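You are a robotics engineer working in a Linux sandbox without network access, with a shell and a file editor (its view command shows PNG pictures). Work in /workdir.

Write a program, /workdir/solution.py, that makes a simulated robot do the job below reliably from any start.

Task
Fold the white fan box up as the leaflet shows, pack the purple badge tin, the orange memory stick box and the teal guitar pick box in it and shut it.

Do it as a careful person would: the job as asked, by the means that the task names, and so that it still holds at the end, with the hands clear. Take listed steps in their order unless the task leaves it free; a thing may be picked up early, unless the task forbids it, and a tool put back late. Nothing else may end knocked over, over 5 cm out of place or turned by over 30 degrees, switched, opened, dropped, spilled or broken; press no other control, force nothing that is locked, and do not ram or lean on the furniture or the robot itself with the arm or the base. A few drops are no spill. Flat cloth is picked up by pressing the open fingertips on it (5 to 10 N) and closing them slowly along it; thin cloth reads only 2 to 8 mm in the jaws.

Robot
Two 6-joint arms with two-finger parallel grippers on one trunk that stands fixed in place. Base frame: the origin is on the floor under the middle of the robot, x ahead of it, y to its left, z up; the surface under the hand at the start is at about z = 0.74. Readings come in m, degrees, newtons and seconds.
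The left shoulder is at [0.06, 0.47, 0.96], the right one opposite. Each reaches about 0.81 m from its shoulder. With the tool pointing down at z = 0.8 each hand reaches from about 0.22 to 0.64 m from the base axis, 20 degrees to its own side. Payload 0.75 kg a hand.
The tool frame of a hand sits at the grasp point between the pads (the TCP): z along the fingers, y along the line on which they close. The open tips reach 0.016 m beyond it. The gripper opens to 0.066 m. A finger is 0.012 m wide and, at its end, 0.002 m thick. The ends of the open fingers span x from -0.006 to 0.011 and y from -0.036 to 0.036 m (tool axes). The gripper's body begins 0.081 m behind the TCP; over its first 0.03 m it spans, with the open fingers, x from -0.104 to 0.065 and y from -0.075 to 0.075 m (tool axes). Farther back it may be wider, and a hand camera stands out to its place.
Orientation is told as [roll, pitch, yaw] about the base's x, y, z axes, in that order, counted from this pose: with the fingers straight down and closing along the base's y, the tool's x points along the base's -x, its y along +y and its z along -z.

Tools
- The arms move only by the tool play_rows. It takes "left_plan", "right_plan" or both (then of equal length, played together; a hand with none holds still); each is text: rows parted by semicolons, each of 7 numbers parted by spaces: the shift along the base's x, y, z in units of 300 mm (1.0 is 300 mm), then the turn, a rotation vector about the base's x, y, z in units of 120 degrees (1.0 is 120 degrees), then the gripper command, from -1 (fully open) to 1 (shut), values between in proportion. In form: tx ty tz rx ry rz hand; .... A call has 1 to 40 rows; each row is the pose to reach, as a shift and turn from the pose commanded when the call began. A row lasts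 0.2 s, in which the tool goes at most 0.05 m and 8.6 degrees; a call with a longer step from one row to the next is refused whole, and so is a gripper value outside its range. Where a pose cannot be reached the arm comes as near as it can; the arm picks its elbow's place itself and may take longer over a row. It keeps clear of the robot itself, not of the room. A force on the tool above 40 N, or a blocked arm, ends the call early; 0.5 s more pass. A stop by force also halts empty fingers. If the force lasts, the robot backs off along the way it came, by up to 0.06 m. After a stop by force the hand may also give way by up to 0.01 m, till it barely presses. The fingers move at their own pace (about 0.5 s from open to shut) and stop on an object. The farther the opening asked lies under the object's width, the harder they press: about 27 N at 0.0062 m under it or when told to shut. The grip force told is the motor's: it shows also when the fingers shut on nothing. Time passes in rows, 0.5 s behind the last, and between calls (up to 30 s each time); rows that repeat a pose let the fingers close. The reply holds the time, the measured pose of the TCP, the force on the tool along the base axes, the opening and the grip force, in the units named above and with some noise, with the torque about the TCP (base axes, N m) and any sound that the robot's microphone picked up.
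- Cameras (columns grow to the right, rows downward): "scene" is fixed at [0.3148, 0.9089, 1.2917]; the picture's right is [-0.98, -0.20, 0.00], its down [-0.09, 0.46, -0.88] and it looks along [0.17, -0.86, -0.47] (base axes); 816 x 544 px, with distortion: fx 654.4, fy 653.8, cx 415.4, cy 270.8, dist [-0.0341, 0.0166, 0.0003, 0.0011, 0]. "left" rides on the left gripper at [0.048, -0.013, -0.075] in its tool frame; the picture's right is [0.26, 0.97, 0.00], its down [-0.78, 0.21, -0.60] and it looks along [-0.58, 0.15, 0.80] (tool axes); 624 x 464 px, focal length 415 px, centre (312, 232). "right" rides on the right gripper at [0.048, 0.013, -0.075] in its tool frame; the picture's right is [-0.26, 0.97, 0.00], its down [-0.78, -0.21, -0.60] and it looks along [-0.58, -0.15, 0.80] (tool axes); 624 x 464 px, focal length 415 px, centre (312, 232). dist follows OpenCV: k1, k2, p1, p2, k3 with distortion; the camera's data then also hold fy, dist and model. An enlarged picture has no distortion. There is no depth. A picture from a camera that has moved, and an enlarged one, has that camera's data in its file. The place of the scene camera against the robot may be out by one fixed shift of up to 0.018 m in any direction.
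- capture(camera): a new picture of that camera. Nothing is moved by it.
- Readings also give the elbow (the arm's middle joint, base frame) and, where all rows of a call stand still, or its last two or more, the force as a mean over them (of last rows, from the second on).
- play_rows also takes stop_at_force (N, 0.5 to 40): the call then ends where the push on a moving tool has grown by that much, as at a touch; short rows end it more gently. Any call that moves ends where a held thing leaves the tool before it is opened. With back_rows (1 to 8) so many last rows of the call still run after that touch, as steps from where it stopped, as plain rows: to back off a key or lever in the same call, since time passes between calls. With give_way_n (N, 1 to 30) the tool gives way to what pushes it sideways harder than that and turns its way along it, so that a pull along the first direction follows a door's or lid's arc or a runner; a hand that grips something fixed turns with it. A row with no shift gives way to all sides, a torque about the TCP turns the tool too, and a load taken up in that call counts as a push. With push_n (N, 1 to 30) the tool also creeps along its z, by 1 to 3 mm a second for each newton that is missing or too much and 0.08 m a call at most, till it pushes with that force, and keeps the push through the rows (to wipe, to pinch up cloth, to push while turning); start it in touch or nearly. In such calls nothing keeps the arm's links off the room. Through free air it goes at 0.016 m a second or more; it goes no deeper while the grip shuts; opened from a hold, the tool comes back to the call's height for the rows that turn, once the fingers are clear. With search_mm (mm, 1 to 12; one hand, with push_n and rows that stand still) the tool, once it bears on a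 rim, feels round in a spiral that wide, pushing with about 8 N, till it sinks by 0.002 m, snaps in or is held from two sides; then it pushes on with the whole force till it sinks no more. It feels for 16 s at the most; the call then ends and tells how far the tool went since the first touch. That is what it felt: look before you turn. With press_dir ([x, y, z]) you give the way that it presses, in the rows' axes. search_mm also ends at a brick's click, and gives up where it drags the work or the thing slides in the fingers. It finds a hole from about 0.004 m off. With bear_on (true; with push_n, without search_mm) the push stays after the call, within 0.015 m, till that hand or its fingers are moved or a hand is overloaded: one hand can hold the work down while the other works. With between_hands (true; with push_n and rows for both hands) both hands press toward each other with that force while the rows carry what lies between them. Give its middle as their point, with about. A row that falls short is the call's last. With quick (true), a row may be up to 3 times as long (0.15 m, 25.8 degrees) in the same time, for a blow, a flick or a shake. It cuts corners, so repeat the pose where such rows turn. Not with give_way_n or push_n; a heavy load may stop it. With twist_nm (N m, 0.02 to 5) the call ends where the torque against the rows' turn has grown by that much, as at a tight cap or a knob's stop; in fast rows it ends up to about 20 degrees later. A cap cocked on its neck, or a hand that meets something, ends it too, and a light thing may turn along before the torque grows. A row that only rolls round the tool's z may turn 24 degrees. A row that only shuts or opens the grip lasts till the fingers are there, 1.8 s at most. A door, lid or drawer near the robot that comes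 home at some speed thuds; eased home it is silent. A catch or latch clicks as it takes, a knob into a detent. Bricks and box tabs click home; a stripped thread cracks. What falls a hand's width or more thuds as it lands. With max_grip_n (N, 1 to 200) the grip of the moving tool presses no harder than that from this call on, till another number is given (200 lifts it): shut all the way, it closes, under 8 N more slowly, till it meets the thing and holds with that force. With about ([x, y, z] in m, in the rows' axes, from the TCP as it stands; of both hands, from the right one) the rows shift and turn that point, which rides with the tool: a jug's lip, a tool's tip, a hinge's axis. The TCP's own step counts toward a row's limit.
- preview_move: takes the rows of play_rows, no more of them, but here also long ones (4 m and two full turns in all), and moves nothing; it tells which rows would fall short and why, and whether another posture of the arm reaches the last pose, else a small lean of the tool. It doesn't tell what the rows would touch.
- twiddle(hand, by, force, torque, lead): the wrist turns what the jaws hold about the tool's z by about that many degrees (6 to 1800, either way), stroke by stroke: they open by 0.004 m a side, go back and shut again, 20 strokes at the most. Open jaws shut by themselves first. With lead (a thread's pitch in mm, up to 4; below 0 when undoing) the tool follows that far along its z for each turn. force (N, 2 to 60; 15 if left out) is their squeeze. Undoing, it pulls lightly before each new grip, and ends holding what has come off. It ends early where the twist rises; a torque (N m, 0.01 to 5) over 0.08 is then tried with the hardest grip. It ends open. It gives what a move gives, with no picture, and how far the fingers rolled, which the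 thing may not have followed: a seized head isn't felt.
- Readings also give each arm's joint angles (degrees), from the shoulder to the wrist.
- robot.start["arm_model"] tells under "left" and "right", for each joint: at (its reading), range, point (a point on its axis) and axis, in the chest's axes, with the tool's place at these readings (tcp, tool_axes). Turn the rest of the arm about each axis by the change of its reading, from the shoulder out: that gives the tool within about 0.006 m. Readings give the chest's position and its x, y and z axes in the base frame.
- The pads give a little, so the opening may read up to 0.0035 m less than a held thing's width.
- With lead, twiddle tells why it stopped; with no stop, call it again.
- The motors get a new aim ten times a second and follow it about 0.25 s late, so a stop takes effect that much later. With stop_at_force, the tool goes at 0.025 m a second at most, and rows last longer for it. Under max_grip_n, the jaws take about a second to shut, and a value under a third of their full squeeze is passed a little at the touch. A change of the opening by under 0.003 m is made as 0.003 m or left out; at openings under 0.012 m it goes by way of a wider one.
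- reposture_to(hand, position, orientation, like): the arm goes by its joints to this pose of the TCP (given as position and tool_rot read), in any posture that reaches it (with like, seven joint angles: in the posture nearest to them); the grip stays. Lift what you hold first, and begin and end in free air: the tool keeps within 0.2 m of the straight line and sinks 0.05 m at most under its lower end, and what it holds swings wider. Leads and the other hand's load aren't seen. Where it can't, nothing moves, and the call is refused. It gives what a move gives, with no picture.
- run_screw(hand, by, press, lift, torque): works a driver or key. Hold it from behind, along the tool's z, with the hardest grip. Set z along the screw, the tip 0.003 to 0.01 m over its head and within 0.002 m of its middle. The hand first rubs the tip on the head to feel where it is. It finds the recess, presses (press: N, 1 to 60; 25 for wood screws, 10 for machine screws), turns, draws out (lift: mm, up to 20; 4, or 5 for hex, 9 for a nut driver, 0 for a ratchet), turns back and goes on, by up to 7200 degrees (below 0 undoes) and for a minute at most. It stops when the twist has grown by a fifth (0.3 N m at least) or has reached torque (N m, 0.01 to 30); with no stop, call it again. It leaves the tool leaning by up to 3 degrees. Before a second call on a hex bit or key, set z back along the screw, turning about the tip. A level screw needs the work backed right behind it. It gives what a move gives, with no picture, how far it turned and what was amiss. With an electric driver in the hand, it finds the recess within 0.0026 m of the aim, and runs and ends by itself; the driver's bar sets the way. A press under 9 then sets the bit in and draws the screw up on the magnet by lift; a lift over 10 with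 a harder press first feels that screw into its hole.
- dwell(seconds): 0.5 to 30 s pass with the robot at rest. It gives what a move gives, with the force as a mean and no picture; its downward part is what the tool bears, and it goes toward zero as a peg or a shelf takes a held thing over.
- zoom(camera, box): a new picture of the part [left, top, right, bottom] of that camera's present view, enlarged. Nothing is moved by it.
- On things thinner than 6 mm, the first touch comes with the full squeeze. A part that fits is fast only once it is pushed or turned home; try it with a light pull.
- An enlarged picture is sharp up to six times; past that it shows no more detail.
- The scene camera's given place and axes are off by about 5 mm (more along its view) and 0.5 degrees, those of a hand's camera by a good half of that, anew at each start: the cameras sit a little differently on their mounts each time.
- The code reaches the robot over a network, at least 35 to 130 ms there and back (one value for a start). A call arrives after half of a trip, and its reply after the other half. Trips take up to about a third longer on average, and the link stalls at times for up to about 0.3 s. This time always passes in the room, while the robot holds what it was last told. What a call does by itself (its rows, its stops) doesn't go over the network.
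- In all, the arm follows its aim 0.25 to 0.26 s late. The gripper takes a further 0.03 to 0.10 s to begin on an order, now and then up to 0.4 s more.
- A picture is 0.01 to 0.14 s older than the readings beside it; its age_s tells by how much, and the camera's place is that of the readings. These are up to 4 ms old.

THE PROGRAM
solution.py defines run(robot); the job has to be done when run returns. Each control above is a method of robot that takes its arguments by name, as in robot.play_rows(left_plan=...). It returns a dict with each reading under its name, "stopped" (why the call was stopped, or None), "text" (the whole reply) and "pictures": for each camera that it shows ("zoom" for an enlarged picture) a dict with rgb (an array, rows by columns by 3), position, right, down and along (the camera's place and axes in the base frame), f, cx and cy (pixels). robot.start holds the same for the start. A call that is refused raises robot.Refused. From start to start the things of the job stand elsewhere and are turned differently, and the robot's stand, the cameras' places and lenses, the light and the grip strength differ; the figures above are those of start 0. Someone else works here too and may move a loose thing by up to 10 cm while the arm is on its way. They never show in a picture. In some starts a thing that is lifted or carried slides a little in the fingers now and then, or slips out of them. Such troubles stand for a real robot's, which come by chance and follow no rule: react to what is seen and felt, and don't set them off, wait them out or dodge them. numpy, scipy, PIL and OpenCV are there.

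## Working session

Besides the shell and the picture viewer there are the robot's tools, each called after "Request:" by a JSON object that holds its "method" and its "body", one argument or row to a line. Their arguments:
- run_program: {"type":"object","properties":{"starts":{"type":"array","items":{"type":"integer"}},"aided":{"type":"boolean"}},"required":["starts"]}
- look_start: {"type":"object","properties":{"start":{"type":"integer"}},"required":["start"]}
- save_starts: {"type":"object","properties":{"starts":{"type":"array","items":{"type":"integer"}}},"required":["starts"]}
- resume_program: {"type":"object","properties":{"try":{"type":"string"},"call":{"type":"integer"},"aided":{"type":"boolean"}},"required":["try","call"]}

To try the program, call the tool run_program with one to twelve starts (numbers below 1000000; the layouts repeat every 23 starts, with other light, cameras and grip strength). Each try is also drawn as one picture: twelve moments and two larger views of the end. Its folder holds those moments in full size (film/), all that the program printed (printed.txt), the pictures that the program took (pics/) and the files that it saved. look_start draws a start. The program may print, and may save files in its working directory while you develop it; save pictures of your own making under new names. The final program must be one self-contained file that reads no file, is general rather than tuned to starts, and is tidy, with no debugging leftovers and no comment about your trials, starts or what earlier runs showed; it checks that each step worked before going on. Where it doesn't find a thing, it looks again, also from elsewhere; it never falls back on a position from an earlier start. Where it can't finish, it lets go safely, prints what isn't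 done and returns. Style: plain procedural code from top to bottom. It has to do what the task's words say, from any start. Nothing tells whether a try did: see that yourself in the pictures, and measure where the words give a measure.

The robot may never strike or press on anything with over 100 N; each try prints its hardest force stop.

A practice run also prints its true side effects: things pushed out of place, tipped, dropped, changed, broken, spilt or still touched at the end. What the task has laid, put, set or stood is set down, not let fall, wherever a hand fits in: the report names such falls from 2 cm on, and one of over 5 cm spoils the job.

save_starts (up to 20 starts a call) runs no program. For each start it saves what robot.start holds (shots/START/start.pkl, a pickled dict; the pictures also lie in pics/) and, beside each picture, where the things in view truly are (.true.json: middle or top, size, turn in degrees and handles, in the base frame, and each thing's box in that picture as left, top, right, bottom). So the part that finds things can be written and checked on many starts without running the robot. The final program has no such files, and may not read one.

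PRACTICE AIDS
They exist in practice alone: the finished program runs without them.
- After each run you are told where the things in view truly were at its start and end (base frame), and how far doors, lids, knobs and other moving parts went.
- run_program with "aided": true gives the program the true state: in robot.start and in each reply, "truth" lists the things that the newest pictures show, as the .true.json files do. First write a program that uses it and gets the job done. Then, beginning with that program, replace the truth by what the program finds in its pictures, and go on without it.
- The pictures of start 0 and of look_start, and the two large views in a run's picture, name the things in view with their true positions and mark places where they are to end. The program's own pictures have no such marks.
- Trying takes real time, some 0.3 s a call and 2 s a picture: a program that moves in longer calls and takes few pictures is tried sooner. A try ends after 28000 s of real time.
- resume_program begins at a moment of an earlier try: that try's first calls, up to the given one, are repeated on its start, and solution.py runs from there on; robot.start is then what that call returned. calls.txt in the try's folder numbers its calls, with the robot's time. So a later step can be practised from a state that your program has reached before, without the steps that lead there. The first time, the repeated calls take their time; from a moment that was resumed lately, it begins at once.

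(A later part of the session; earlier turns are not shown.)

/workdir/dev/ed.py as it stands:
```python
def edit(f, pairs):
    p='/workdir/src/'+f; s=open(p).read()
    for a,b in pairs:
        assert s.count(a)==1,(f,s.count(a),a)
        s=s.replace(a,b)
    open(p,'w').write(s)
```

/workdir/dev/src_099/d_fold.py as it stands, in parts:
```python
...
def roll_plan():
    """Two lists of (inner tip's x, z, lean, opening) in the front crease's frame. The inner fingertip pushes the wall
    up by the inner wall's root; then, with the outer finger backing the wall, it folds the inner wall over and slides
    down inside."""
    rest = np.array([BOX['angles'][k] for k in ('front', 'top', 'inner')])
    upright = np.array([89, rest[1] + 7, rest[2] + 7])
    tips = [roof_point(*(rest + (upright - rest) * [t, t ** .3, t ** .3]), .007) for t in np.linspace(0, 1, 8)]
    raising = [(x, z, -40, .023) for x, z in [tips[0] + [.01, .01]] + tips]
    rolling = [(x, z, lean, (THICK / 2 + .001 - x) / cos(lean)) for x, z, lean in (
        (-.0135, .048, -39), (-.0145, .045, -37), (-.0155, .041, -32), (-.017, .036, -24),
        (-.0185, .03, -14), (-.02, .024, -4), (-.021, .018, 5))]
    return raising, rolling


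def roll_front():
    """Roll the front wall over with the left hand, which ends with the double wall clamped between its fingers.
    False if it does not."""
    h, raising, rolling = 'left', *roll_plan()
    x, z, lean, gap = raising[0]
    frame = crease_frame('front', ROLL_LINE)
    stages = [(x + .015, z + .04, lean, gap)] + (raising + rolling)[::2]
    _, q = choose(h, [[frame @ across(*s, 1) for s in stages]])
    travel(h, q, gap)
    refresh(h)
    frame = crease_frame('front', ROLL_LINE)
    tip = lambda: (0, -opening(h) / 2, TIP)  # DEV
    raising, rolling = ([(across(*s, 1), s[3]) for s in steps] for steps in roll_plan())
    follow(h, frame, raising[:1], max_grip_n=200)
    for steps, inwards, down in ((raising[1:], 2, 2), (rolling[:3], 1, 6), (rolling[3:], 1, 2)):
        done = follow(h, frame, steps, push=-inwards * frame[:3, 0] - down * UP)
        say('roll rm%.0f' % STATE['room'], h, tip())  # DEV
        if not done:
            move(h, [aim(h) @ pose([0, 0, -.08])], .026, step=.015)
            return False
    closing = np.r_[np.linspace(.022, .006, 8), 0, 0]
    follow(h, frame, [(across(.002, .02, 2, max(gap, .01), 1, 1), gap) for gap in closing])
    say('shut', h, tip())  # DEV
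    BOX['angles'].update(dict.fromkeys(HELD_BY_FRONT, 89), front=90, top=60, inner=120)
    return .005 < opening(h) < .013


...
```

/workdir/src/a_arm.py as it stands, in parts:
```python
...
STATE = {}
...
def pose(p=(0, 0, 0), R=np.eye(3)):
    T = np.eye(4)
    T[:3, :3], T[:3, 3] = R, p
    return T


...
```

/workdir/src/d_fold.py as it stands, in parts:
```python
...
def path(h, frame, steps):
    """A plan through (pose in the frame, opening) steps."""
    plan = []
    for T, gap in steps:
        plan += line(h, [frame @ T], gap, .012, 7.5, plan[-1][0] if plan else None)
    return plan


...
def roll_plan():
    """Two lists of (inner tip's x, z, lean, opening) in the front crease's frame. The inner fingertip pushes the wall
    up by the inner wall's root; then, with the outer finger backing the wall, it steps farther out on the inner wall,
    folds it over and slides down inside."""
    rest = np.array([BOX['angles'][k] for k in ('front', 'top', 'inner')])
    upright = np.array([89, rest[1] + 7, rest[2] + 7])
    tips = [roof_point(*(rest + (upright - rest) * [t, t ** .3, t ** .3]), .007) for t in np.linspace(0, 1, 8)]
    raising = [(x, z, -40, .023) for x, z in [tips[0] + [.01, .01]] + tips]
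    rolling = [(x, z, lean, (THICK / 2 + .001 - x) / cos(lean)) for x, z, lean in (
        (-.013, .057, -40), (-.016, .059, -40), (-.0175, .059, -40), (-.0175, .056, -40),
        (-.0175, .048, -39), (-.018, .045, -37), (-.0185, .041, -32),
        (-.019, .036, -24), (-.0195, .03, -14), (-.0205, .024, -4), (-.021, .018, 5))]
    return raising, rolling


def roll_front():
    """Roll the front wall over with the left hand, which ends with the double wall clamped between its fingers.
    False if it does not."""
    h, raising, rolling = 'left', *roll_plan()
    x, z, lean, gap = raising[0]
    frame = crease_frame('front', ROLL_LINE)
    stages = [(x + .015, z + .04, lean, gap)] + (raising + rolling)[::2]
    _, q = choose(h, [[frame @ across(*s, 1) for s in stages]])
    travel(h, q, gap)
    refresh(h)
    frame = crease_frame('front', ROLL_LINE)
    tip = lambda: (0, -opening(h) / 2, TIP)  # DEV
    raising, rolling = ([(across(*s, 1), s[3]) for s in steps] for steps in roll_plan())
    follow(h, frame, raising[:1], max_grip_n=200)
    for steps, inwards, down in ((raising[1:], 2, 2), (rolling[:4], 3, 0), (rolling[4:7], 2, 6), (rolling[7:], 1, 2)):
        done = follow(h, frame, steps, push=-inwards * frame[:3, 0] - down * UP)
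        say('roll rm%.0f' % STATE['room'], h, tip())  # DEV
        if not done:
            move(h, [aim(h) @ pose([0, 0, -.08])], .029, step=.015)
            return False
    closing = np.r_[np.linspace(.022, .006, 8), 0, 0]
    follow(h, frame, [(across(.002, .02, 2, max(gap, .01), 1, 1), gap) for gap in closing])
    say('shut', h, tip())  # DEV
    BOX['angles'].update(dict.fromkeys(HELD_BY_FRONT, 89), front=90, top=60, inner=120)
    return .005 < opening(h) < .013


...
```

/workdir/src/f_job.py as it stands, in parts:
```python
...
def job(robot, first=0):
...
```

```bash
cd /workdir && cat src/f_job.py src/z_dev.py; cat dev/m1.py dev/m2.py
```

```text
# ---------------------------------------------------------------- the job

# Working places of the box, chosen for the arms' reach
FOR_SIDES, FOR_WINGS = (.41, .343, -110), (.35, .365, -110)
FOR_FRONT, FOR_LID = (.40, .39, 170, (-.14, -.24)), (.385, .185, -18, (.05, .4))
TO_TABS = (.40, .38, -150), (.40, .37, -110), (.395, .225, -90)


def angle(*names):
    return sum(BOX['angles'][name] for name in names)


def do(step, *args, **options):
    """Do a step; if the box turns out to lie elsewhere, find it and begin the step again."""
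    for _ in range(4):
        try:
            result = step(*args, **options)
            BOX['confirmed'] = False
            return result
        except Moved:
            print('MOVED')  # DEV
            before = BOX['pose']
            survey(*BOX.get('last survey', ()))
            BOX['confirmed'] = apart(before, BOX['pose'])[0] < .008
    raise Stuck('the box keeps moving')


def lay_out():
    """Bring the flat blank to where its sides are folded. While it is turned, the wing that is pushed stays well on the
    table and off the ledge."""
    def to_turn():
        return (FOR_SIDES[2] - heading(BOX['pose'][:, 0]) + 180) % 360 - 180
    height = .0025
    for _ in range(24):
        before = to_turn()
        turn = np.clip(before, -45, 45) * (abs(before) > 4)
        spot = place(*FOR_SIDES)[:3, 3] + BOX['pose'][:3, 3] - nudged(turn)[:3, 3]
        wing = BOX['pose'][:3, :2] @ [np.sign(turn) * .135, .18]
        spot -= STATE['ledge'][0] * max(.14 - off_ledge(spot + wing), 0)
        spot[0] = max(spot[0], .33 - wing[0])
        if np.linalg.norm(spot - BOX['pose'][:3, 3]) > (.025 if turn else .012):
            drag('left', spot)
            survey()
        elif turn:
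            free = do(nudge, 'left', turn, height)
            survey()
            height += .0009 if not free else -.0007 if (before - to_turn()) / turn < .4 else 0
        else:
            return
        say('brought %.1f' % (height * 1000))  # DEV
    raise Stuck('the flat box does not move')


def bring(spot, within=.014):
    """Carry the box to where the next folds are made."""
    goal = station(*spot)
    for _ in range(6):
        distance, turn = apart(BOX['pose'], goal)
        if distance < within and turn < 350 * within:
            return
        if ARM['right']['push'].any() or lowest('right', ARM['right']['q']) < .05:
            let_go('right')
            park('right')
        do(carry, 'left', between(BOX['pose'], goal, min(1, 100 / max(turn, 1))))
        survey()
        say('brought')  # DEV
    raise Stuck('the box does not move')


def keep_hold():
    """See that the right hand holds the lid down on the table."""
    if ARM['right'].get('lost') or not ARM['right']['push'].any() or force('right')[2] < 6:
        let_go('right')
        hold_lid()


def stand_up(name, enough, least, along=0.0):
    """Pinch a side wall or a wing again and again, until it stays upright."""
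    u = EDGES[name][1] / 2000
    for _ in range(9):
        before = angle(name)
        if before > enough:
            break
        do(pinch, 'left', name, 165 if along == 0 else 170, along, 42 if before > 50 and along == 0 else 38)
        survey([(name, before - 5, min(before + 55, 105))], u, along)
    if angle(name) < least:
        raise Stuck('a side wall or a wing does not stay up')


def raise_sides():
    lay_out()
    for name in ('sideL', 'sideR'):
        stand_up(name, 83, 77)


def fold_ears():
    bring(FOR_FRONT)
    survey([(name, -25, 15) for name in PANELS if 'ear' in name])
    do(calibrate_right)
    for name in ('back_earL', 'back_earR', 'front_earL', 'front_earR'):
        for _ in range(3):
            if angle(name) > 74:
                break
            keep_hold()
            do(fold_ear, 'left', name, 165)
            survey([(name, angle(name) - 5, 100)], *np.sign(PANELS[name][3][0]) * .04)
        if angle(name) < 68:
            raise Stuck('an ear does not stay in')


def crease_front():
    """Bend the three creases of the front wall beforehand, so that it rolls over where it should."""
    for _ in range(5):
        if angle('top', 'inner') > 42:
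            break
        keep_hold()
        do(pinch, 'left', 'inner', 88)
        survey([('inner', angle('inner') - 5, 70)], v=-.1)
        BOX['angles'].update(top=.22 * angle('top', 'inner'), inner=.78 * angle('top', 'inner'))
    keep_hold()
    do(bend_strip, 'left')
    BOX['angles']['inner'] = 45
    survey([('top', 10, 50)], v=-.1)
    for _ in range(5):
        if angle('front') > 33:
            break
        keep_hold()
        do(pinch, 'left', 'front', 76)
        survey([('front', angle('front') - 5, 60)], v=-.08)


def fold_front():
    """Roll the front wall over the ears and press its tabs home. It springs open again if they have not caught."""
    sprung = [dict(front=f, top=t, inner=i) for f in range(36, 63, 3)
              for t, i in ((27, 44), (30, 52), (33, 61), (37, 70))]
    for _ in range(6):
        bring(FOR_FRONT, .025)
        keep_hold()
        seated = STATE['clicked'] = False
        if do(roll_front):
            let_go('right')
            park('right')
            haul([place(*spot) for spot in TO_TABS])
            seated = seat_tabs()
            park('right')
            haul([place(*FOR_WINGS)])
        unclamp()
        if not seated:
            BOX['angles'].update(dict.fromkeys(HELD_BY_FRONT, 85), **WALL_SPRUNG)
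            likeliest(survey([('front', 50, 50)]), [WALL_ROLLED] + sprung)
        if seated or angle('front') > 80:
            BOX['angles'].update(dict.fromkeys(HELD_BY_FRONT, 89), **WALL_ROLLED)
            survey()
            return
    raise Stuck('the front wall does not stay rolled')


def pack(name):
    """The left hand sets a good in the box. If it cannot take it from straight above, it is first brought nearer."""
    T = None
    for _ in range(10):
        T = find_good(name, T)
        if is_packed(name, T):
            return
        bring(FOR_WINGS)
        plan = plan_packing(name, T)
        h, G, goal = ('left', *plan) if plan else plan_relay(name, T, free_spot())
        if not take(h, name, T, G):
            continue
        go_over(h, BOX['pose'] @ goal if plan else goal)
        try:
            if plan:
                refresh(h, .3)
                goal = BOX['pose'] @ goal
            set_down(h, goal)
            T = goal @ inv(G)
        except Moved:
            put_back(h)
            survey()
    raise Stuck('the %s does not get into the box' % name)


def fold_wings():
    make_way('left')
    bring(FOR_WINGS)
    for name in ('wingL', 'wingR'):
        stand_up(name, 87, 80, .18)


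def fold_tuck():
    bring(FOR_LID)
    for _ in range(7):
        before = angle('tuck')
        if before > 56:
            break
        do(pinch, 'left', 'tuck', 85 if before < 38 else 104, most=30 if before < 38 else 34)
        survey([('tuck', before - 5, 80)], v=.2)
    if angle('tuck') < 45:
        raise Stuck('the tuck does not stay bent')


def raise_lid():
    for _ in range(3):
        do(lift_lid)
        views = survey([('back', angle('back'), angle('back'))], v=.1)
        likeliest(views, [dict(back=b, lid=l) for b in range(0, 40, 3) for l in range(2, 33, 3)])
        if angle('back') > 17:
            return
    raise Stuck('the lid does not stay raised')


def lid_lies(may_lie=True):
    """Look whether the lid lies on the box or has sprung up again."""
    park('right')
    lying = [dict(back=b, lid=a, tuck=180 - a) for b in (89, 85) for a in range(90, 74, -3)]
    sprung = [dict(back=b, lid=a, tuck=t) for b in range(20, 60, 3) for a in range(32, 51, 3) for t in (15, 40, 65)]
    likeliest(sight([0, 0, .02], ['back'], shapes=[LID_SHUT] * may_lie + [LID_SPRUNG]), lying * may_lie + sprung)
    BOX['last survey'] = [('back', angle('back'), angle('back'))], 0, 0
    return angle('back', 'lid') > 150


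def shut():
    for _ in range(3):
        make_way('right')
        shift = do(steady)
        if angle('back', 'lid') < 10:
            raise_lid()
        STATE['shift'] = shift; save('sL')  # DEV
        shut_lid(shift)
        if lid_lies() and lid_lies(may_lie=press_lid()):
            if angle('back', 'lid') > 173:
                return
            break
    raise Stuck('the lid is not shut')


def get_ready():
    find_ledge()
    for h in HANDS:
        resync(h)
        park(h)
    for _ in range(3):
        find_blank()
        with suppress(Moved):
            calibrate('left', (-.08, .12))
            park('left')
            calibrate_scene()
            return
    raise Stuck('the box is not seen clearly')


def pack_goods():
    for name in GOODS:
        pack(name)


def stand_clear():
    """Set down and let go of whatever is held, and take both hands out of the way."""
    for h in HANDS:
        with suppress(Stuck, STATE['robot'].Refused):
            if ARM[h]['load']:
                put_back(h)
        with suppress(Stuck, STATE['robot'].Refused):
            move(h, [aim(h)] * 3, min(opening(h) + .012, OPEN))
            move(h, [lifted(aim(h), .05)])
    for h in HANDS:
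        with suppress(Stuck, STATE['robot'].Refused):
            park(h)


STEPS = [get_ready, raise_sides, fold_ears, crease_front, fold_front, pack_goods, fold_wings, fold_tuck, shut]


def job(robot, first=0):
    for i, step in enumerate(STEPS):
        if i < first:  # DEV
            continue  # DEV
        try:
            step()
            say('== ' + step.__name__); save('t%d' % (i + 1))  # DEV
        except Exception as why:
            left_over = ', '.join(s.__name__.replace('_', ' ') for s in STEPS[i:])
            print('Stopped: %s. Not done: %s.' % (str(why) or 'the box is not where it was seen', left_over))
            import traceback, sys; traceback.print_exc(file=sys.stdout); save('tX')  # DEV
            break
    else:
        print('The box is folded, packed and shut.')
    stand_clear()


import pickle,re
np.set_printoptions(precision=2,suppress=True,linewidth=200)
VIEWS=[];LOG=[];LAST={};CALLS=[]
def save_log():pickle.dump((LOG,ARM),open('log.pkl','wb'));pickle.dump(CALLS,open('calls.pkl','wb'))
NAMES={'left side':'sideL','right side':'sideR','left front ear':'front_earL','right front ear':'front_earR','left back ear':'back_earL','right back ear':'back_earR','front wall':'front','wall top':'top','inner wall':'inner','back wall':'back','lid':'lid','left lid wing':'wingL','right lid wing':'wingR'}
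SHORT={'sideL':'sL','sideR':'sR','front_earL':'feL','front_earR':'feR','back_earL':'beL','back_earR':'beR','front':'F','top':'T','inner':'I','back':'B','lid':'Lid','wingL':'wL','wingR':'wR','tuck':'tk'}
def true_state(tr=None):
    tr=tr or STATE['reply'].get('truth') or [];B=None;a={};tilt=0
    for t in tr:
        if t['name']=='white fan box':B=pose(t['centre'][:2]+[t['centre'][2]-.0015],rot(UP,t['yaw']));tilt=t['tilt']
        elif 'now' in t and t['name'].startswith('white fan box'):a[NAMES.get(t['name'][14:],'tuck')]=t['now']
    return B,a,tilt
def fmt(a):return ' '.join('%s=%.0f'%(SHORT[k],a[k]) for k in SHORT if k in a)
def yaw_of(B):return np.degrees(np.arctan2(B[1,0],B[0,0]))
def say(tag='',h=None,off=(0,0,TIP)):
    B,a,tilt=true_state();r=STATE['reply']
    s='%s t%.0f'%(tag,r['time_s'])
    if B is not None and not h:s+=' box %.0f %.0f %.0f%s %s'%(B[0,3]*1000,B[1,3]*1000,yaw_of(B),' tilt %s'%tilt if tilt else '',fmt({k:x for k,x in a.items() if abs(x-LAST.get(k,0))>1.1}));LAST.update({k:x for k,x in a.items() if abs(x-LAST.get(k,0))>1.1})
    if h:s+=' '+fmt({k:x for k,x in a.items() if abs(x-BOX['angles'].get(k,0))>4 and (k in('back','lid','tuck') or BOX['angles']['tuck']<5)})
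    if h and B is not None:s+=' @%s%s'%((apply(inv(BOX['pose']),B[:3,3])[:2]*1000).round(),' TILT %s'%tilt if tilt else '')
    if h:s+=' | tip %s err %s F %s gap %.0f/%.0fN'%((apply(inv(BOX['pose'])@tool(h),off)*1000).round(),(inv(BOX['pose'])[:3,:3]@(apply(tool(h),off)-apply(aim(h),off))*1000).round(),(BOX['pose'][:3,:3].T@force(h)).round(0),opening(h)*1000,r[h+'_grip_force'])
    s=re.sub(r'\[ +','[',re.sub(r'\. *','  ',s) if 0 else re.sub(r' +',' ',re.sub(r'\.(?!\d)','',s)))
    print(s)
def ncall():return STATE['robot']._n-1+STATE.get('n0',0)
def save(name='state'):
    STATE['nsaved']=ncall()
    STATE['scene']={**STATE['scene'],'rgb':np.zeros(STATE['scene']['rgb'].shape,'u1')}
    pickle.dump((ARM,BOX,SEEN,{k:v for k,v in STATE.items() if k not in('robot','reply')}),open(name+'.pkl','wb'))
    print('SAVED',name,'call',ncall())
def save_views():
    pickle.dump((VIEWS,ARM,SEEN,BOX),open('views.pkl','wb'))
def keep_view(w):
    VIEWS.append(({k:v for k,v in w.items() if k not in('channels','rgb')}|{'hidden':cv2.imencode('.png',w['hidden'].astype('u1'))[1],'call':(ncall(),STATE['robot']._n-1),'seen':dict(SEEN)},dict(BOX['angles']),BOX['pose'],STATE['reply'].get('truth')))
def load(robot,blob):
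    import base64,zlib
    a,b,s,st=pickle.loads(zlib.decompress(base64.b64decode(blob)))
    for h in HANDS:ARM[h].update(a[h])
    for h in HANDS:ARM[h].setdefault('push',np.zeros(3));ARM[h].setdefault('load',[])
    STATE['clicked']=False
    STATE['ledge']=(np.array([1.,0,0]),.82)
    BOX.update(b);SEEN.update(s);STATE.update(st);STATE.update(robot=robot,reply=robot.start,n0=st.get('nsaved',38))
def overlay(view,name=None):
    C=inv(BOX['pose'])@view_pose(view);im=view['rgb'][...,::-1].copy();im[view['hidden']>0]//=2
    sm,n,kind=visible_edges(view,C,BOX['angles'],SAMPLES);px,_=project(view,C,model_points(sm,BOX['angles']))
    for p,k in zip(px,kind):cv2.circle(im,tuple((p*16).astype(int)),18,(0,0,255) if k else (255,255,0),-1,cv2.LINE_AA,4)
    if name:cv2.imwrite('o_%03d_%s.png'%(ncall(),name),im)
    return im
def snap(r=.2,v=0):return look_from_afar(apply(BOX['pose'],[0,v,.04]),r)
def compare(tag,names=()):
    B,a,tilt=true_state();s=tag+' '+fmt({k:BOX['angles'][k] for k in names})
    if B is not None:
        e=inv(B)@BOX['pose'];s+=' |pe %.0f %.0f %.1f'%(e[0,3]*1000,e[1,3]*1000,yaw_of(e))
        bad={k:x for k,x in a.items() if abs(x-BOX['angles'][k])>2.5}
        if bad:s+=' TRUE '+' '.join('%s=%.0f(%.0f)'%(SHORT[k],x,BOX['angles'][k]) for k,x in bad.items())
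    print(s)
def run(robot):
    if BLOB:load(robot,BLOB)
    else:set_up(robot)
    import sys,traceback
    out=sys.stdout;sys.stdout=open('log.txt','w',buffering=1)
    try:main(robot)
    except Exception:traceback.print_exc(file=sys.stdout)
    finally:
        save();save_views();save_log();sys.stdout.close();sys.stdout=out
        L=open('log.txt').read().split('\n')[:-2]
        print('\n'.join(l[:170] for l in (L[-STATE['tail']:] if STATE.get('tail') else [l for l in L if l.startswith(('Stopped','The box is'))] or L[-6:])))

def body_gap(ql,qr,gl=.03,gr=.03):
    from scipy.spatial import cKDTree
    def cloud(h,q,g):
        out=[];rng=np.random.default_rng(0)
        for b in arm_bodies(h,q,g):
            i=rng.integers(0,len(b),(600,3));w=rng.dirichlet([.4]*3,600);out.append(np.vstack([b,(b[i]*w[...,None]).sum(1)]))
        return np.vstack(out)
    return cKDTree(cloud('left',ql,gl)).query(cloud('right',qr,gr))[0].min()

def rewind(n,hs=('left',)):
    STATE['n0']=n
    for h in hs:ARM[h].update(q=joints(h),sent=read_pose(h),lost=True,push=np.zeros(3),gap=opening(h))
def trace(tag,h,side,names=('front','top','inner'),frame=None):
    B,a,tilt=true_state();F=frame if frame is not None else crease_frame('front')
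    p=apply(inv(F)@tool(h),[0,-side*opening(h)/2,TIP])*1000;f=F[:3,:3].T@force(h)
    print(tag,' '.join('%s=%.0f'%(SHORT[k],a[k]) for k in names if k in a),'tip %.1f %.1f lean %.0f gap %.1f/%.0f F %.0f %.0f'%(p[0],p[2],np.degrees(np.arcsin((inv(F)@tool(h))[0,2])),opening(h)*1000,STATE['reply'][h+'_grip_force'],f[0],f[2]))
def good_error(name,T):
    t=[t for t in STATE['reply'].get('truth') or [] if t['name'].endswith(name)]
    print(name[:5],(T[:3,3]*1000).round(),*([((T[:2,3]-t[0]['centre'][:2])*1000).round(),'%.0f'%((yaw_of(T)-t[0]['yaw']+90)%180-90)] if t else []))
def main(robot):
    job(robot)
_say=say
def say(tag='',h=None,off=(0,0,TIP)):
    if tag.startswith(('roll','shut','seated')):print(fmt({k:x for k,x in true_state()[1].items() if k in('front','top','inner')}),end=' : ')
    _say(tag,h,off)
def main(robot):
    STATE['tail']=30
    fold_front()
```

```bash
cd /workdir && cat src/a_arm.py
```

```text
"""Fold the fan box from its flat blank, pack three goods in it and shut it.

The blank is modelled as panels joined by creases. The model is fitted to the edges in the cameras' pictures, first to
calibrate the arms and then after every fold, to see where the box lies and how far each crease has sprung back.
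Lengths are in metres and angles in degrees; a pose is a 4 x 4 matrix; h names a hand and q its joint angles.
"""
import re
from contextlib import suppress

import numpy as np
import cv2
from scipy.optimize import least_squares
from scipy.spatial.transform import Rotation

UP = np.array([0.0, 0.0, 1.0])
DOWN = np.diag([-1.0, 1.0, -1.0])
HANDS = ('left', 'right')
TABLE = 0.74
OPEN = 0.066
TIP = 0.016
BAR = (.175, .834)  # front and top of the robot's bar that carries the shoulders
JOINTS = [0, 1, 3, 4, 5, 6]
SOFTNESS = np.array([.9, .26, .25, 1.0, .9, 4.0])  # degrees that each joint gives under 1 N m
FELT_SOFTNESS = np.array([.65, .28, .21, .73, .25, 2.3])  # the same, under 1 N m of the force reading
STATE = {}
ARM = {h: {} for h in HANDS}


class Stuck(Exception):
    """A step could not be done."""


class Moved(Exception):
    """A thing is not where it was last seen."""


# ---------------------------------------------------------------- poses

def sin(deg):
    return np.sin(np.radians(deg))


def cos(deg):
    return np.cos(np.radians(deg))


def unit(v):
    return np.asarray(v, float) / np.linalg.norm(v)


def exp(w):
    return cv2.Rodrigues(np.asarray(w, float))[0]


def log(R):
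    return Rotation.from_matrix(R).as_rotvec()


def rot(axis, deg):
    return exp(unit(axis) * np.radians(deg))


def pose(p=(0, 0, 0), R=np.eye(3)):
    T = np.eye(4)
    T[:3, :3], T[:3, 3] = R, p
    return T


def inv(T):
    return pose(-T[:3, :3].T @ T[:3, 3], T[:3, :3].T)


def apply(T, X):
    return np.asarray(X, float) @ T[:3, :3].T + T[:3, 3]


def turn_about(point, axis, deg):
    R = rot(axis, deg)
    return pose(np.asarray(point, float) - R @ point, R)


def between(A, B, t):
    return pose(A[:3, 3] + (B[:3, 3] - A[:3, 3]) * t, exp(log(B[:3, :3] @ A[:3, :3].T) * t) @ A[:3, :3])


def lifted(T, height):
    return pose(height * UP) @ T


def heading(v):
    return np.degrees(np.arctan2(v[1], v[0]))


def apart(A, B):
    """Distance and angle in degrees between two poses."""
    return np.linalg.norm(A[:3, 3] - B[:3, 3]), np.degrees(np.linalg.norm(log(A[:3, :3] @ B[:3, :3].T)))


def axes(z, y):
    """Tool orientation with the fingers along z, closing along y."""
    z = unit(z)
    y = unit(np.asarray(y, float) - z * np.dot(y, z))
    return np.column_stack([np.cross(y, z), y, z])


# ---------------------------------------------------------------- arms

def chain(h, q):
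    """Tool pose, Jacobian and joint places for joint angles q."""
    m = ARM[h]
    T, turns, points = m['chest'], [], []
    for axis, point, angle in zip(m['axis'], m['point'], q - m['at']):
        turns.append(T[:3, :3] @ axis)
        points.append(T[:3, :3] @ point + T[:3, 3])
        R = exp(axis * np.radians(angle))
        T = T @ pose(point - R @ point, R)
    T = T @ m['tool']
    turns, points = np.array(turns), np.array(points)
    return T, np.vstack([np.cross(turns, T[:3, 3] - points).T, turns.T]), points


def fk(h, q):
    return chain(h, q)[0]


def ik(h, T, q):
    """Joint angles near q for tool pose T, or None."""
    q = np.array(q, float)
    for _ in range(40):
        F, J, _ = chain(h, q)
        e = np.r_[T[:3, 3] - F[:3, 3], cv2.Rodrigues(T[:3, :3] @ F[:3, :3].T)[0].ravel()]
        if np.abs(e).max() < 2e-5:
            return q
        d = np.degrees(np.linalg.solve(J.T @ J + 1e-6 * np.eye(6), J.T @ e))
        q += d * min(1, 25 / np.abs(d).max())
    return None


def joint_room(h, q):
    """Degrees left to the nearest joint limit or singular posture; below 0 if q is not usable."""
    if q is None:
        return -99.0
    low, high = ARM[h]['range'].T
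    return min((q - low - 6).min(), (high - 6 - q).min(), q[2] - 22, 158 - q[2], abs(q[4]) - 8)


def postures(h, T):
    """The usable elbow-up joint angles for tool pose T."""
    found = []
    wrist = T[:3, 3] - .2 * T[:3, 2] - shoulder(h)
    if not .12 < np.linalg.norm(wrist) < .59:
        return found
    waist = heading(wrist) * ARM[h]['axis'][0][2]
    for roll in (-90, 90):
        q = ik(h, T, [waist, 25, 90, 0, 60, roll])
        if q is not None:
            break
    if q is not None:
        for flip in (q, q * [1, 1, 1, 1, -1, 1] + [0, 0, 0, 180, 0, 180]):
            flip = (flip + 180) % 360 - 180
            if joint_room(h, flip) > 0:
                found.append(flip)
    return found


def weight_torque(h, q):
    """The torque of the arm's own weight on each joint."""
    T, J, points = chain(h, q)
    masses = ((1, .8, (points[1] + points[2]) / 2), (2, .6, (points[2] + points[4]) / 2),
              (4, .9, points[4] + .08 * T[:3, 2]), (5, .1, points[4] + .09 * T[:3, 2] - .07 * T[:3, 0]))
    return np.array([sum(np.cross(c - points[j], -9.81 * m * UP) @ J[3:, j] for k, m, c in masses if k >= j)
                     for j in range(6)])


def servo_error(h, q):
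    """Per joint, in degrees: how far it sags under the arm's weight, and how far friction makes it trail."""
    g = weight_torque(h, q)
    return g * [0, -.11, -.11, .3, -.15, -4], np.array([.18, .27 + .07 * abs(g[1]), .38, .18, .22, .15])


def read_pose(h):
    r = STATE['reply']
    return pose(r[h + '_position'], Rotation.from_euler('xyz', r[h + '_tool_rot'], degrees=True).as_matrix() @ DOWN)


def read_joints(h):
    q = np.array(STATE['reply'][h + '_joint angles'])[JOINTS]
    fine = ik(h, read_pose(h), q)
    return q if fine is None or np.abs(fine - q).max() > .5 else fine


def joints(h):
    """The true joint angles: those read, with the calibrated offsets."""
    return read_joints(h) + ARM[h]['offset']


def tool(h):
    return fk(h, joints(h))


def aim(h):
    """The tool pose in which the last plan ended."""
    return fk(h, ARM[h]['q'])


def force(h):
    return np.array(STATE['reply'].get(h + '_mean force', STATE['reply'][h + '_ft_force']))


def opening(h):
    return STATE['reply'][h + '_finger_gap']


def felt_command(h):
    """The command under which the arm would be where it is and bear the load that it feels."""
    q, reply = read_joints(h), STATE['reply']
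    torques = chain(h, q)[1].T @ np.r_[reply[h + '_ft_force'], reply[h + '_wrist_torque']]
    return fk(h, q + servo_error(h, q)[0] - FELT_SOFTNESS * torques)


def set_up(robot):
    start = robot.start
    STATE.update(robot=robot, reply=start, scene=start['pictures']['scene'], clicked=False)
    for h in HANDS:
        m = start['arm_model'][h]
        ARM[h].update({k: np.array(m[k], float)[JOINTS] for k in ('at', 'range', 'point', 'axis')})
        ARM[h].update(chest=pose(start['chest position'], np.array(start['chest axes']).T),
                      tool=pose(m['tcp'], exp(log(np.array(m['tool_axes']).T))),
                      offset=np.zeros(6), gap=OPEN, push=np.zeros(3), load=[])
        ARM[h]['axis'] /= np.linalg.norm(ARM[h]['axis'], axis=1)[:, None]
        ARM[h]['q'] = read_joints(h)
        ARM[h]['sent'] = felt_command(h)


def send(plans, **options):
    """Play rows given as commanded poses and openings. False if the call ended early."""
    rows = {}
    for h, plan in plans.items():
        last = ARM[h]['sent']
        rows[h + '_plan'] = ';'.join(' '.join('%.6f' % x for x in np.r_[
            (T[:3, 3] - last[:3, 3]) / .3, np.degrees(log(T[:3, :3] @ last[:3, :3].T)) / 120,
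            np.clip(1 - 2 * gap / OPEN, -1, 1)]) for T, gap in plan)
    reply = STATE['reply'] = STATE['robot'].play_rows(**rows, **options)
    ended = bool(reply['stopped']) or 'out of reach' in reply['text']
    STATE['clicked'] |= 'click' in reply['text']
    for h, plan in plans.items():
        ARM[h]['sent'], ARM[h]['gap'] = plan[-1]
    for h in HANDS:
        # A stop makes the robot drop both hands' commands; so does an overload, which shows only in the lost push.
        sent, felt, here = ARM[h]['sent'], felt_command(h), read_pose(h)
        slack = apart(felt, sent)[0] > .018 and apart(felt, here)[0] < .5 * apart(sent, here)[0]
        if reply['stopped'] or (ended and h in plans) or (slack and ARM[h]['push'].any()):
            if not ended: print('SILENT', h, (1000 * (felt_command(h) - ARM[h]['sent'])[:3, 3]).round())  # DEV
            ARM[h].update(sent=felt, q=joints(h), push=np.zeros(3), lost=True)
    CALLS.append((ncall(), {h: (ARM[h]['sent'], read_pose(h), force(h)) for h in HANDS}, reply['text'], list(plans), options))  # DEV
    for l in reply['text'].split('\n'):  # DEV
        if not l.startswith(('stopped', 'left', 'right', 'chest', 'time', 'stops so')):  # DEV
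            print('TEXT', l[:150])  # DEV
    if ended:  # DEV
        print('ENDED', str(reply['stopped'])[:STATE.get('verb', 70)])  # DEV
    return not ended


def play(plans, push=(0, 0, 0), despite='held thing left', **options):
    """Take the hands through lists of (true joint angles, opening), making up for sag and friction. With push the
    commands lie so far beyond that the fingertips press with that force on what they touch. After the kind of stop
    named in despite, such as that for card which springs off the fingers, the plan is taken up again, four times at
    most. False if it ended early."""
    count = max(len(p) for p in plans.values())
    commands = {h: [(ARM[h]['sent'], ARM[h]['gap'])] * count for h in HANDS}
    for h, plan in plans.items():
        press = np.array(push.get(h, (0, 0, 0)) if isinstance(push, dict) else push, float)
        before, way = (ARM[h]['q'], ARM[h].get('way', 0)) if ARM[h]['push'].any() else (joints(h), np.zeros(6))
        commands[h] = []
        for i, (q, gap) in enumerate(plan + plan[-1:] * (count - len(plan))):
            if np.abs(q - before).max() > 1e-3:
                way = np.clip((q - before) / .06, -1, 1)
            sag, friction = servo_error(h, q)
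            T, J, _ = chain(h, q)
            load = ARM[h]['push'] + (press - ARM[h]['push']) * min((i + 1) / min(count, 3), 1)
            give = SOFTNESS * (J.T @ np.r_[load, np.cross(T[:3, 2] * TIP, load)])
            commands[h].append((fk(h, q - ARM[h]['offset'] + sag + way * friction + give), gap))
            before = q
        ARM[h].update(q=before, way=way, push=press)
    goal = {h: {k: ARM[h][k] for k in ('q', 'push')} for h in HANDS}
    at, moving, carry_on = 0, list(plans), 4
    while at < count:
        rows, steps = {h: [] for h in moving}, []
        for i in range(at, count):
            last = {h: rows[h][-1][0] if rows[h] else ARM[h]['sent'] for h in moving}
            n = max(int(max(np.divide(apart(last[h], commands[h][i][0]), (.05, 8.6))) / .97) + 1 for h in moving)
            if len(steps) + n > 40:
                break
            steps += [i] * n
            for h in moving:
                rows[h] += [(between(last[h], commands[h][i][0], (k + 1) / n), commands[h][i][1]) for k in range(n)]
        if send(rows, **options):
            at = steps[-1] + 1
        elif carry_on and re.search(despite, STATE['reply']['stopped'] or ''):
            row = re.search(r'row (\d+)', STATE['reply']['stopped'])
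            at, carry_on = steps[min(max(int(row[1]) - 2, 0), len(steps) - 1)] if row else steps[-1], carry_on - 1
            moving = [h for h in HANDS if h in plans or goal[h]['push'].any()]
        else:
            return False
    for h in moving:
        ARM[h].update(goal[h])
    return True


def line(h, poses, gap=None, step=.03, turn=6.5, start=None):
    """A plan along straight lines through these tool poses."""
    q = ARM[h]['q'] if start is None else start
    A, plan = fk(h, q), []
    for B in poses:
        n = int(max(np.divide(apart(A, B), (step, turn))) + .999) or 1
        for i in range(n):
            q = ik(h, between(A, B, (i + 1) / n), q)
            if joint_room(h, q) < -4:
                raise Stuck('the %s arm does not reach' % h)
            plan.append((q, ARM[h]['gap'] if gap is None else gap))
        A = B
    return plan


def swing(h, goal, gap=None, start=None):
    """A plan straight through joint space."""
    q = ARM[h]['q'] if start is None else start
    way = [fk(h, q + (goal - q) * t) for t in np.linspace(0, 1, 9)]
    n = int(8 * max(max(np.divide(apart(A, B), (.04, 8))) for A, B in zip(way, way[1:]))) + 1
    return [(q + (goal - q) * (i + 1) / n, ARM[h]['gap'] if gap is None else gap) for i in range(n)]


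def move(h, poses, gap=None, step=.03, turn=6.5, **options):
    return play({h: line(h, poses, gap, step, turn)}, **options)


def grip(h, gap, **options):
    return send({h: [(ARM[h]['sent'], gap)]}, **options)


def settle(h, tolerance=.0007, tries=3):
    """Nudge the command until the hand is where it is meant to be."""
    for _ in range(tries):
        off = ARM[h]['q'] - joints(h)
        if np.linalg.norm(apply(aim(h), TIP * UP) - apply(tool(h), TIP * UP)) < tolerance and np.abs(off).max() < .6:
            return
        sag, friction = servo_error(h, ARM[h]['q'])
        rest = read_joints(h) + sag
        lead = ik(h, ARM[h]['sent'], rest) - rest
        way = np.sign(off) * (np.abs(off) > .04)
        lead = np.where(way == 0, lead, way * np.maximum(way * lead, .85 * friction) + off)
        send({h: [(fk(h, rest + lead), ARM[h]['gap'])]})


def resync(h):
    """Make the commanded pose known again by giving it outright, in free air."""
    T = felt_command(h)
    turn = Rotation.from_matrix(T[:3, :3] @ DOWN).as_euler('xyz', degrees=True)
    STATE['reply'] = STATE['robot'].reposture_to(hand=h, position=T[:3, 3].tolist(), orientation=turn.tolist(),
                                                 like=STATE['reply'][h + '_joint angles'])
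    ARM[h].update(sent=T, q=joints(h), lost=False)


def shoulder(h):
    return apply(ARM[h]['chest'], ARM[h]['point'][1])


def lowest(h, q):
    """Height of the hand's lowest part over the table."""
    return np.vstack(arm_bodies(h, q, ARM[h]['gap'])[:6])[:, 2].min() - TABLE


def off_bar(h, q):
    """How far the hand keeps from the robot's bar."""
    return np.linalg.norm(np.maximum(np.vstack(arm_bodies(h, q, OPEN)[:6])[:, ::2] - BAR, 0), axis=1).min()


def room_along(h, q, poses):
    """The least joint room on the way through these poses, less something for wide swings of the wrist."""
    try:
        way = np.array([q] + [p for p, _ in line(h, poses, step=.04, turn=10, start=q)])
    except Stuck:
        return -99.0
    return min(min(joint_room(h, p) for p in way), 25) - max(np.abs(np.diff(way, axis=0)).max(initial=0) - 20, 0)


def choose(h, options):
    """Of several lists of poses, the one that the arm follows best: its index and first joint angles."""
    rated = [(room_along(h, q, poses[1:]), -np.abs(q - ARM[h]['q']).max(), i, q)
             for i, poses in enumerate(options) for q in postures(h, poses[0])]
    if not rated or max(r[0] for r in rated) < -3:
        raise Stuck('the %s arm does not reach' % h)
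    STATE['room'] = max(rated, key=lambda r: r[0] + r[1] / 30)[0]  # DEV
    return max(rated, key=lambda r: r[0] + r[1] / 30)[2:]


def way_over(h, goal, clear):
    """Joint angles above the hand and above the goal, between which the hand stays this high over the table."""
    for extra in (0, .04, .08, .12, .16, .2):
        ends = [ik(h, lifted(fk(h, q), max(clear + extra - lowest(h, q), 0)), q) for q in (ARM[h]['q'], goal)]
        if ends[0] is not None and ends[1] is not None and min(
                lowest(h, ends[0] + (ends[1] - ends[0]) * t) for t in np.linspace(0, 1, 12)) > clear - .015:
            return ends
    raise Stuck('the %s arm finds no way' % h)


def travel(h, goal, gap=None, clear=.1):
    """Go to these joint angles over the top of the work, and check that the hand has arrived."""
    clear = max(clear, model_points(SAMPLES, BOX['angles'])[:, 2].max() + .025)
    for higher in (0, .02, .05):
        here, there = way_over(h, goal, clear + higher)
        plan = line(h, [fk(h, here)], step=.04) + swing(h, there, gap, here)
        if ARM[h].get('lost'):
            if not play({h: plan}):
                continue
            resync(h)
            plan = []
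        arrived = play({h: plan + line(h, [fk(h, goal)], gap, start=there)})
        LOG.append((h, ARM[h]['q'], joints(h), ARM[h]['way']))  # DEV
        if arrived and apart(tool(h), aim(h))[0] < .013:
            return
        print('NOT THERE', h, '%.0f' % (1000 * apart(tool(h), aim(h))[0]))  # DEV
        ARM[h]['lost'] = True
    raise Stuck('the %s arm is blocked' % h)
```

```bash
cd /workdir && python3 - <<'E'
import sys; sys.path.insert(0,'dev')
from ed import edit
edit('src/d_fold.py',[
("""it steps farther out on the inner wall,
    folds it over and slides down inside.""","""it folds the inner wall over and slides
    down inside."""),
("""        (-.013, .057, -40), (-.016, .059, -40), (-.0175, .059, -40), (-.0175, .056, -40),
        (-.0175, .048, -39), (-.018, .045, -37), (-.0185, .041, -32),
        (-.019, .036, -24), (-.0195, .03, -14), (-.0205, .024, -4), (-.021, .018, 5))]""",
"""        (-.0135, .048, -39), (-.0145, .045, -37), (-.0155, .041, -32), (-.017, .036, -24),
        (-.0185, .03, -14), (-.02, .024, -4), (-.021, .018, 5))]"""),
("((raising[1:], 2, 2), (rolling[:4], 3, 0), (rolling[4:7], 2, 6), (rolling[7:], 1, 2))","((raising[1:], 2, 2), (rolling[:3], 1, 6), (rolling[3:], 1, 2))"),
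("pose([0, 0, -.08])], .029, step=.015)","pose([0, 0, -.08])], .026, step=.015)"),
])
E
diff dev/src_099/d_fold.py src/d_fold.py | head -20
for d in runs/098_start2[1-6] runs/099_start3[0-5]; do echo $d; sed -n '/== crease_front/,/== fold_front/p' $d/log.txt | grep -E "^(roll|ENDED|shut|seated|survey|F=|.*TRUE)" | cut -c1-150 | head -14; done
```

```text
7a8,9
> WALL_ROLLED, WALL_SPRUNG = dict(front=90, top=87, inner=93), dict(front=50, top=32, inner=57)
> LID_SHUT, LID_SPRUNG = dict(back=89, lid=87, tuck=92), dict(back=47, lid=42, tuck=65)
260,261c262,263
<     up by the inner wall's root; then, with the outer finger backing the wall, it folds the inner wall over and slides
<     down inside."""
---
>     up by the inner wall's root; then, with the outer finger backing the wall, it steps farther out on the inner wall,
>     folds it over and slides down inside."""
267,268c269,271
<         (-.0135, .048, -39), (-.0145, .045, -37), (-.0155, .041, -32), (-.017, .036, -24),
<         (-.0185, .03, -14), (-.02, .024, -4), (-.021, .018, 5))]
---
>         (-.013, .057, -40), (-.016, .059, -40), (-.0175, .059, -40), (-.0175, .056, -40),
>         (-.0175, .048, -39), (-.018, .045, -37), (-.0185, .041, -32),
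>         (-.019, .036, -24), (-.0195, .03, -14), (-.0205, .024, -4), (-.021, .018, 5))]
286c289
<     for steps, inwards, down in ((raising[1:], 2, 2), (rolling[:3], 1, 6), (rolling[3:], 1, 2)):
---
>     for steps, inwards, down in ((raising[1:], 2, 2), (rolling[:4], 3, 0), (rolling[4:7], 2, 6), (rolling[7:], 1, 2)):
runs/098_start21
roll rm25 t652 | tip [-35 -65 52] err [2 -11 11] F [9 -7 25] gap 22/4N
ENDED stopped in row 5 (left hand): the force on the tool passed its limit a
roll rm25 t654 | tip [-38 -68 54] err [0 0 0] F [5 1 3] gap 20/0N
roll rm25 t686 | tip [-37 -59 51] err [1 -6 9] F [5 -4 23] gap 22/5N
ENDED stopped in row 8 (left hand): the force on the tool passed its limit a
roll rm25 t689 | tip [-43 -53 37] err [0 0 0] F [2 -1 4] gap 23/8N
roll rm25 t720 | tip [-36 -56 45] err [1 -2 4] F [0 -2 13] gap 20/5N
roll rm25 t722 | tip [-39 -49 19] err [-2 -1 1] F [-3 -3 10] gap 25/4N
shut t725 | tip [-38 -64 20] err [-1 -2 1] F [-1 -0 1] gap 8/28N
runs/098_start23
roll rm25 t580 | tip [-37 -53 46] err [0 0 6] F [1 -2 10] gap 20/2N
roll rm25 t582 | tip [-39 -48 19] err [-1 0 1] F [-4 -1 8] gap 22/3N
shut t589 | tip [-38 -61 19] err [-0 0 -0] F [-1 1 0] gap 8/14N
runs/098_start24
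roll rm25 t569 | tip [-36 -59 52] err [2 -6 11] F [8 -5 25] gap 22/6N
ENDED stopped in row 5 (left hand): the force on the tool passed its limit a
roll rm25 t570 | tip [-39 -62 54] err [0 0 0] F [4 0 5] gap 20/0N
roll rm25 t600 | tip [-37 -57 50] err [1 -3 9] F [5 -3 20] gap 21/5N
roll rm25 t603 | tip [-40 -48 18] err [-2 -0 -0] F [-4 -3 6] gap 24/3N
shut t605 | tip [-38 -63 19] err [-0 -1 -1] F [1 -0 0] gap 8/30N
runs/098_start25
roll rm25 t667 | tip [-38 -54 47] err [-1 -1 6] F [1 -2 17] gap 22/4N
roll rm25 t669 | tip [-40 -48 17] err [-3 0 -1] F [-4 -3 7] gap 23/2N
shut t672 | tip [-38 -62 19] err [-1 -1 -1] F [-3 -0 0] gap 8/20N
runs/098_start26
roll rm24 t597 | tip [-36 -64 52] err [2 -10 11] F [6 -7 24] gap 22/5N
ENDED stopped in row 5 (left hand): the force on the tool passed its limit a
roll rm24 t598 | tip [-39 -67 55] err [0 0 0] F [5 -1 4] gap 20/0N
roll rm24 t632 | tip [-37 -57 51] err [1 -4 10] F [4 -4 21] gap 22/6N
roll rm24 t635 | tip [-39 -49 18] err [-2 -0 0] F [-4 -2 7] gap 23/3N
shut t638 | tip [-38 -63 20] err [-0 -1 0] F [1 0 -0] gap 8/16N
runs/099_start30
roll rm25 t599 | tip [-37 -54 41] err [0 -0 -0] F [-5 -3 5] gap 21/3N
roll rm25 t601 | tip [-38 -48 16] err [-0 1 -2] F [1 -1 7] gap 22/3N
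shut t604 | tip [-37 -61 18] err [0 1 -2] F [1 0 0] gap 8/33N
runs/099_start31
roll rm24 t593 | tip [-35 -56 51] err [3 -3 10] F [6 -4 22] gap 21/5N
ENDED stopped in row 5 (left hand): the force on the tool passed its limit a
roll rm24 t594 | tip [-38 -59 53] err [0 0 0] F [4 0 4] gap 20/0N
roll rm25 t620 | tip [-38 -53 47] err [-1 1 6] F [2 -2 13] gap 21/4N
roll rm25 t622 | tip [-40 -46 18] err [-2 1 -0] F [-3 0 6] gap 24/2N
shut t630 | tip [-38 -60 19] err [-1 2 -0] F [1 1 -1] gap 8/17N
runs/099_start32
roll rm25 t626 | tip [-37 -58 52] err [1 -5 11] F [6 -4 24] gap 22/6N
ENDED stopped in row 6 (left hand): the force on the tool passed its limit a
roll rm25 t628 | tip [-40 -61 54] err [0 0 0] F [5 -0 4] gap 20/0N
roll rm25 t653 | tip [-36 -57 51] err [1 -4 10] F [6 -2 24] gap 23/5N
roll rm25 t655 | tip [-42 -49 21] err [-5 -0 3] F [-4 -1 13] gap 23/6N
shut t658 | tip [-40 -61 21] err [-2 0 1] F [-3 -0 0] gap 8/15N
runs/099_start33
roll rm24 t630 | tip [-36 -59 52] err [2 -6 11] F [5 -3 23] gap 22/6N
ENDED stopped in row 6 (left hand): the force on the tool passed its limit a
roll rm24 t631 | tip [-40 -61 54] err [0 0 0] F [7 -0 4] gap 20/0N
roll rm24 t665 | tip [-38 -57 47] err [-0 -4 5] F [0 -4 13] gap 23/4N
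roll rm24 t668 | tip [-41 -51 23] err [-4 -4 5] F [0 -3 17] gap 26/7N
shut t671 | tip [-40 -68 24] err [-3 -6 4] F [-0 -2 2] gap 8/20N
runs/099_start34
roll rm25 t555 | tip [-36 -57 51] err [1 -4 10] F [6 -4 23] gap 22/6N
roll rm25 t558 | tip [-39 -48 18] err [-2 1 -0] F [-4 -2 7] gap 23/2N
shut t566 | tip [-38 -61 19] err [-1 1 -1] F [-4 0 -0] gap 8/17N
runs/099_start35
roll rm25 t627 | tip [-37 -59 53] err [0 -6 12] F [4 -4 23] gap 21/5N
ENDED stopped in row 5 (left hand): the force on the tool passed its limit a
roll rm25 t628 | tip [-35 -59 49] err [0 0 0] F [4 -0 -1] gap 21/3N
roll rm25 t660 | tip [-38 -56 47] err [-1 -2 6] F [-2 -1 8] gap 21/1N
roll rm25 t663 | tip [-40 -51 19] err [-2 -2 1] F [-3 -2 8] gap 23/3N
shut t666 | tip [-39 -64 20] err [-1 -2 1] F [-2 -1 2] gap 8/23NTraceback (most recent call last):
  File "<stdin>", line 3, in <module>
  File "/workdir/dev/ed.py", line 2, in edit
    p='/workdir/src/'+f; s=open(p).read()
                           ~~~~^^^
FileNotFoundError: [Errno 2] No such file or directory: '/workdir/src/src/d_fold.py'
```

```bash
cd /workdir && python3 - <<'E'
import sys; sys.path.insert(0,'dev')
from ed import edit
edit('d_fold.py',[
("""it steps farther out on the inner wall,
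    folds it over and slides down inside.""","""it folds the inner wall over and slides
    down inside."""),
("""        (-.013, .057, -40), (-.016, .059, -40), (-.0175, .059, -40), (-.0175, .056, -40),
        (-.0175, .048, -39), (-.018, .045, -37), (-.0185, .041, -32),
        (-.019, .036, -24), (-.0195, .03, -14), (-.0205, .024, -4), (-.021, .018, 5))]""",
"""        (-.0135, .048, -39), (-.0145, .045, -37), (-.0155, .041, -32), (-.017, .036, -24),
        (-.0185, .03, -14), (-.02, .024, -4), (-.021, .018, 5))]"""),
("((raising[1:], 2, 2), (rolling[:4], 3, 0), (rolling[4:7], 2, 6), (rolling[7:], 1, 2))","((raising[1:], 2, 2), (rolling[:3], 1, 6), (rolling[3:], 1, 2))"),
("pose([0, 0, -.08])], .029, step=.015)","pose([0, 0, -.08])], .026, step=.015)"),
])
E
diff dev/src_099/d_fold.py src/d_fold.py | head -12
cat > dev/m2.py <<'E'
def main(robot):
    STATE['tail']=34
    job(robot,8)
E
python3 dev/build.py dev/m2.py runs/099_start31/t8.pkl; grep SAVED runs/099_start31/log.txt | tail -4
```

```text
7a8,9
> WALL_ROLLED, WALL_SPRUNG = dict(front=90, top=87, inner=93), dict(front=50, top=32, inner=57)
> LID_SHUT, LID_SPRUNG = dict(back=89, lid=87, tuck=92), dict(back=47, lid=42, tuck=65)
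330c332
<     height, seated = tool('right')[2, 3], False
---
>     height, seated = tool('right')[2, 3], STATE['clicked']
335c337
<             seated |= 'click' in STATE['reply']['text'] or height - tool('right')[2, 3] > .002
---
>             seated |= STATE['clicked'] or height - tool('right')[2, 3] > .002
449c451,455
SAVED sL call 668
SAVED sL call 714
SAVED t9 call 757
SAVED state call 763
```

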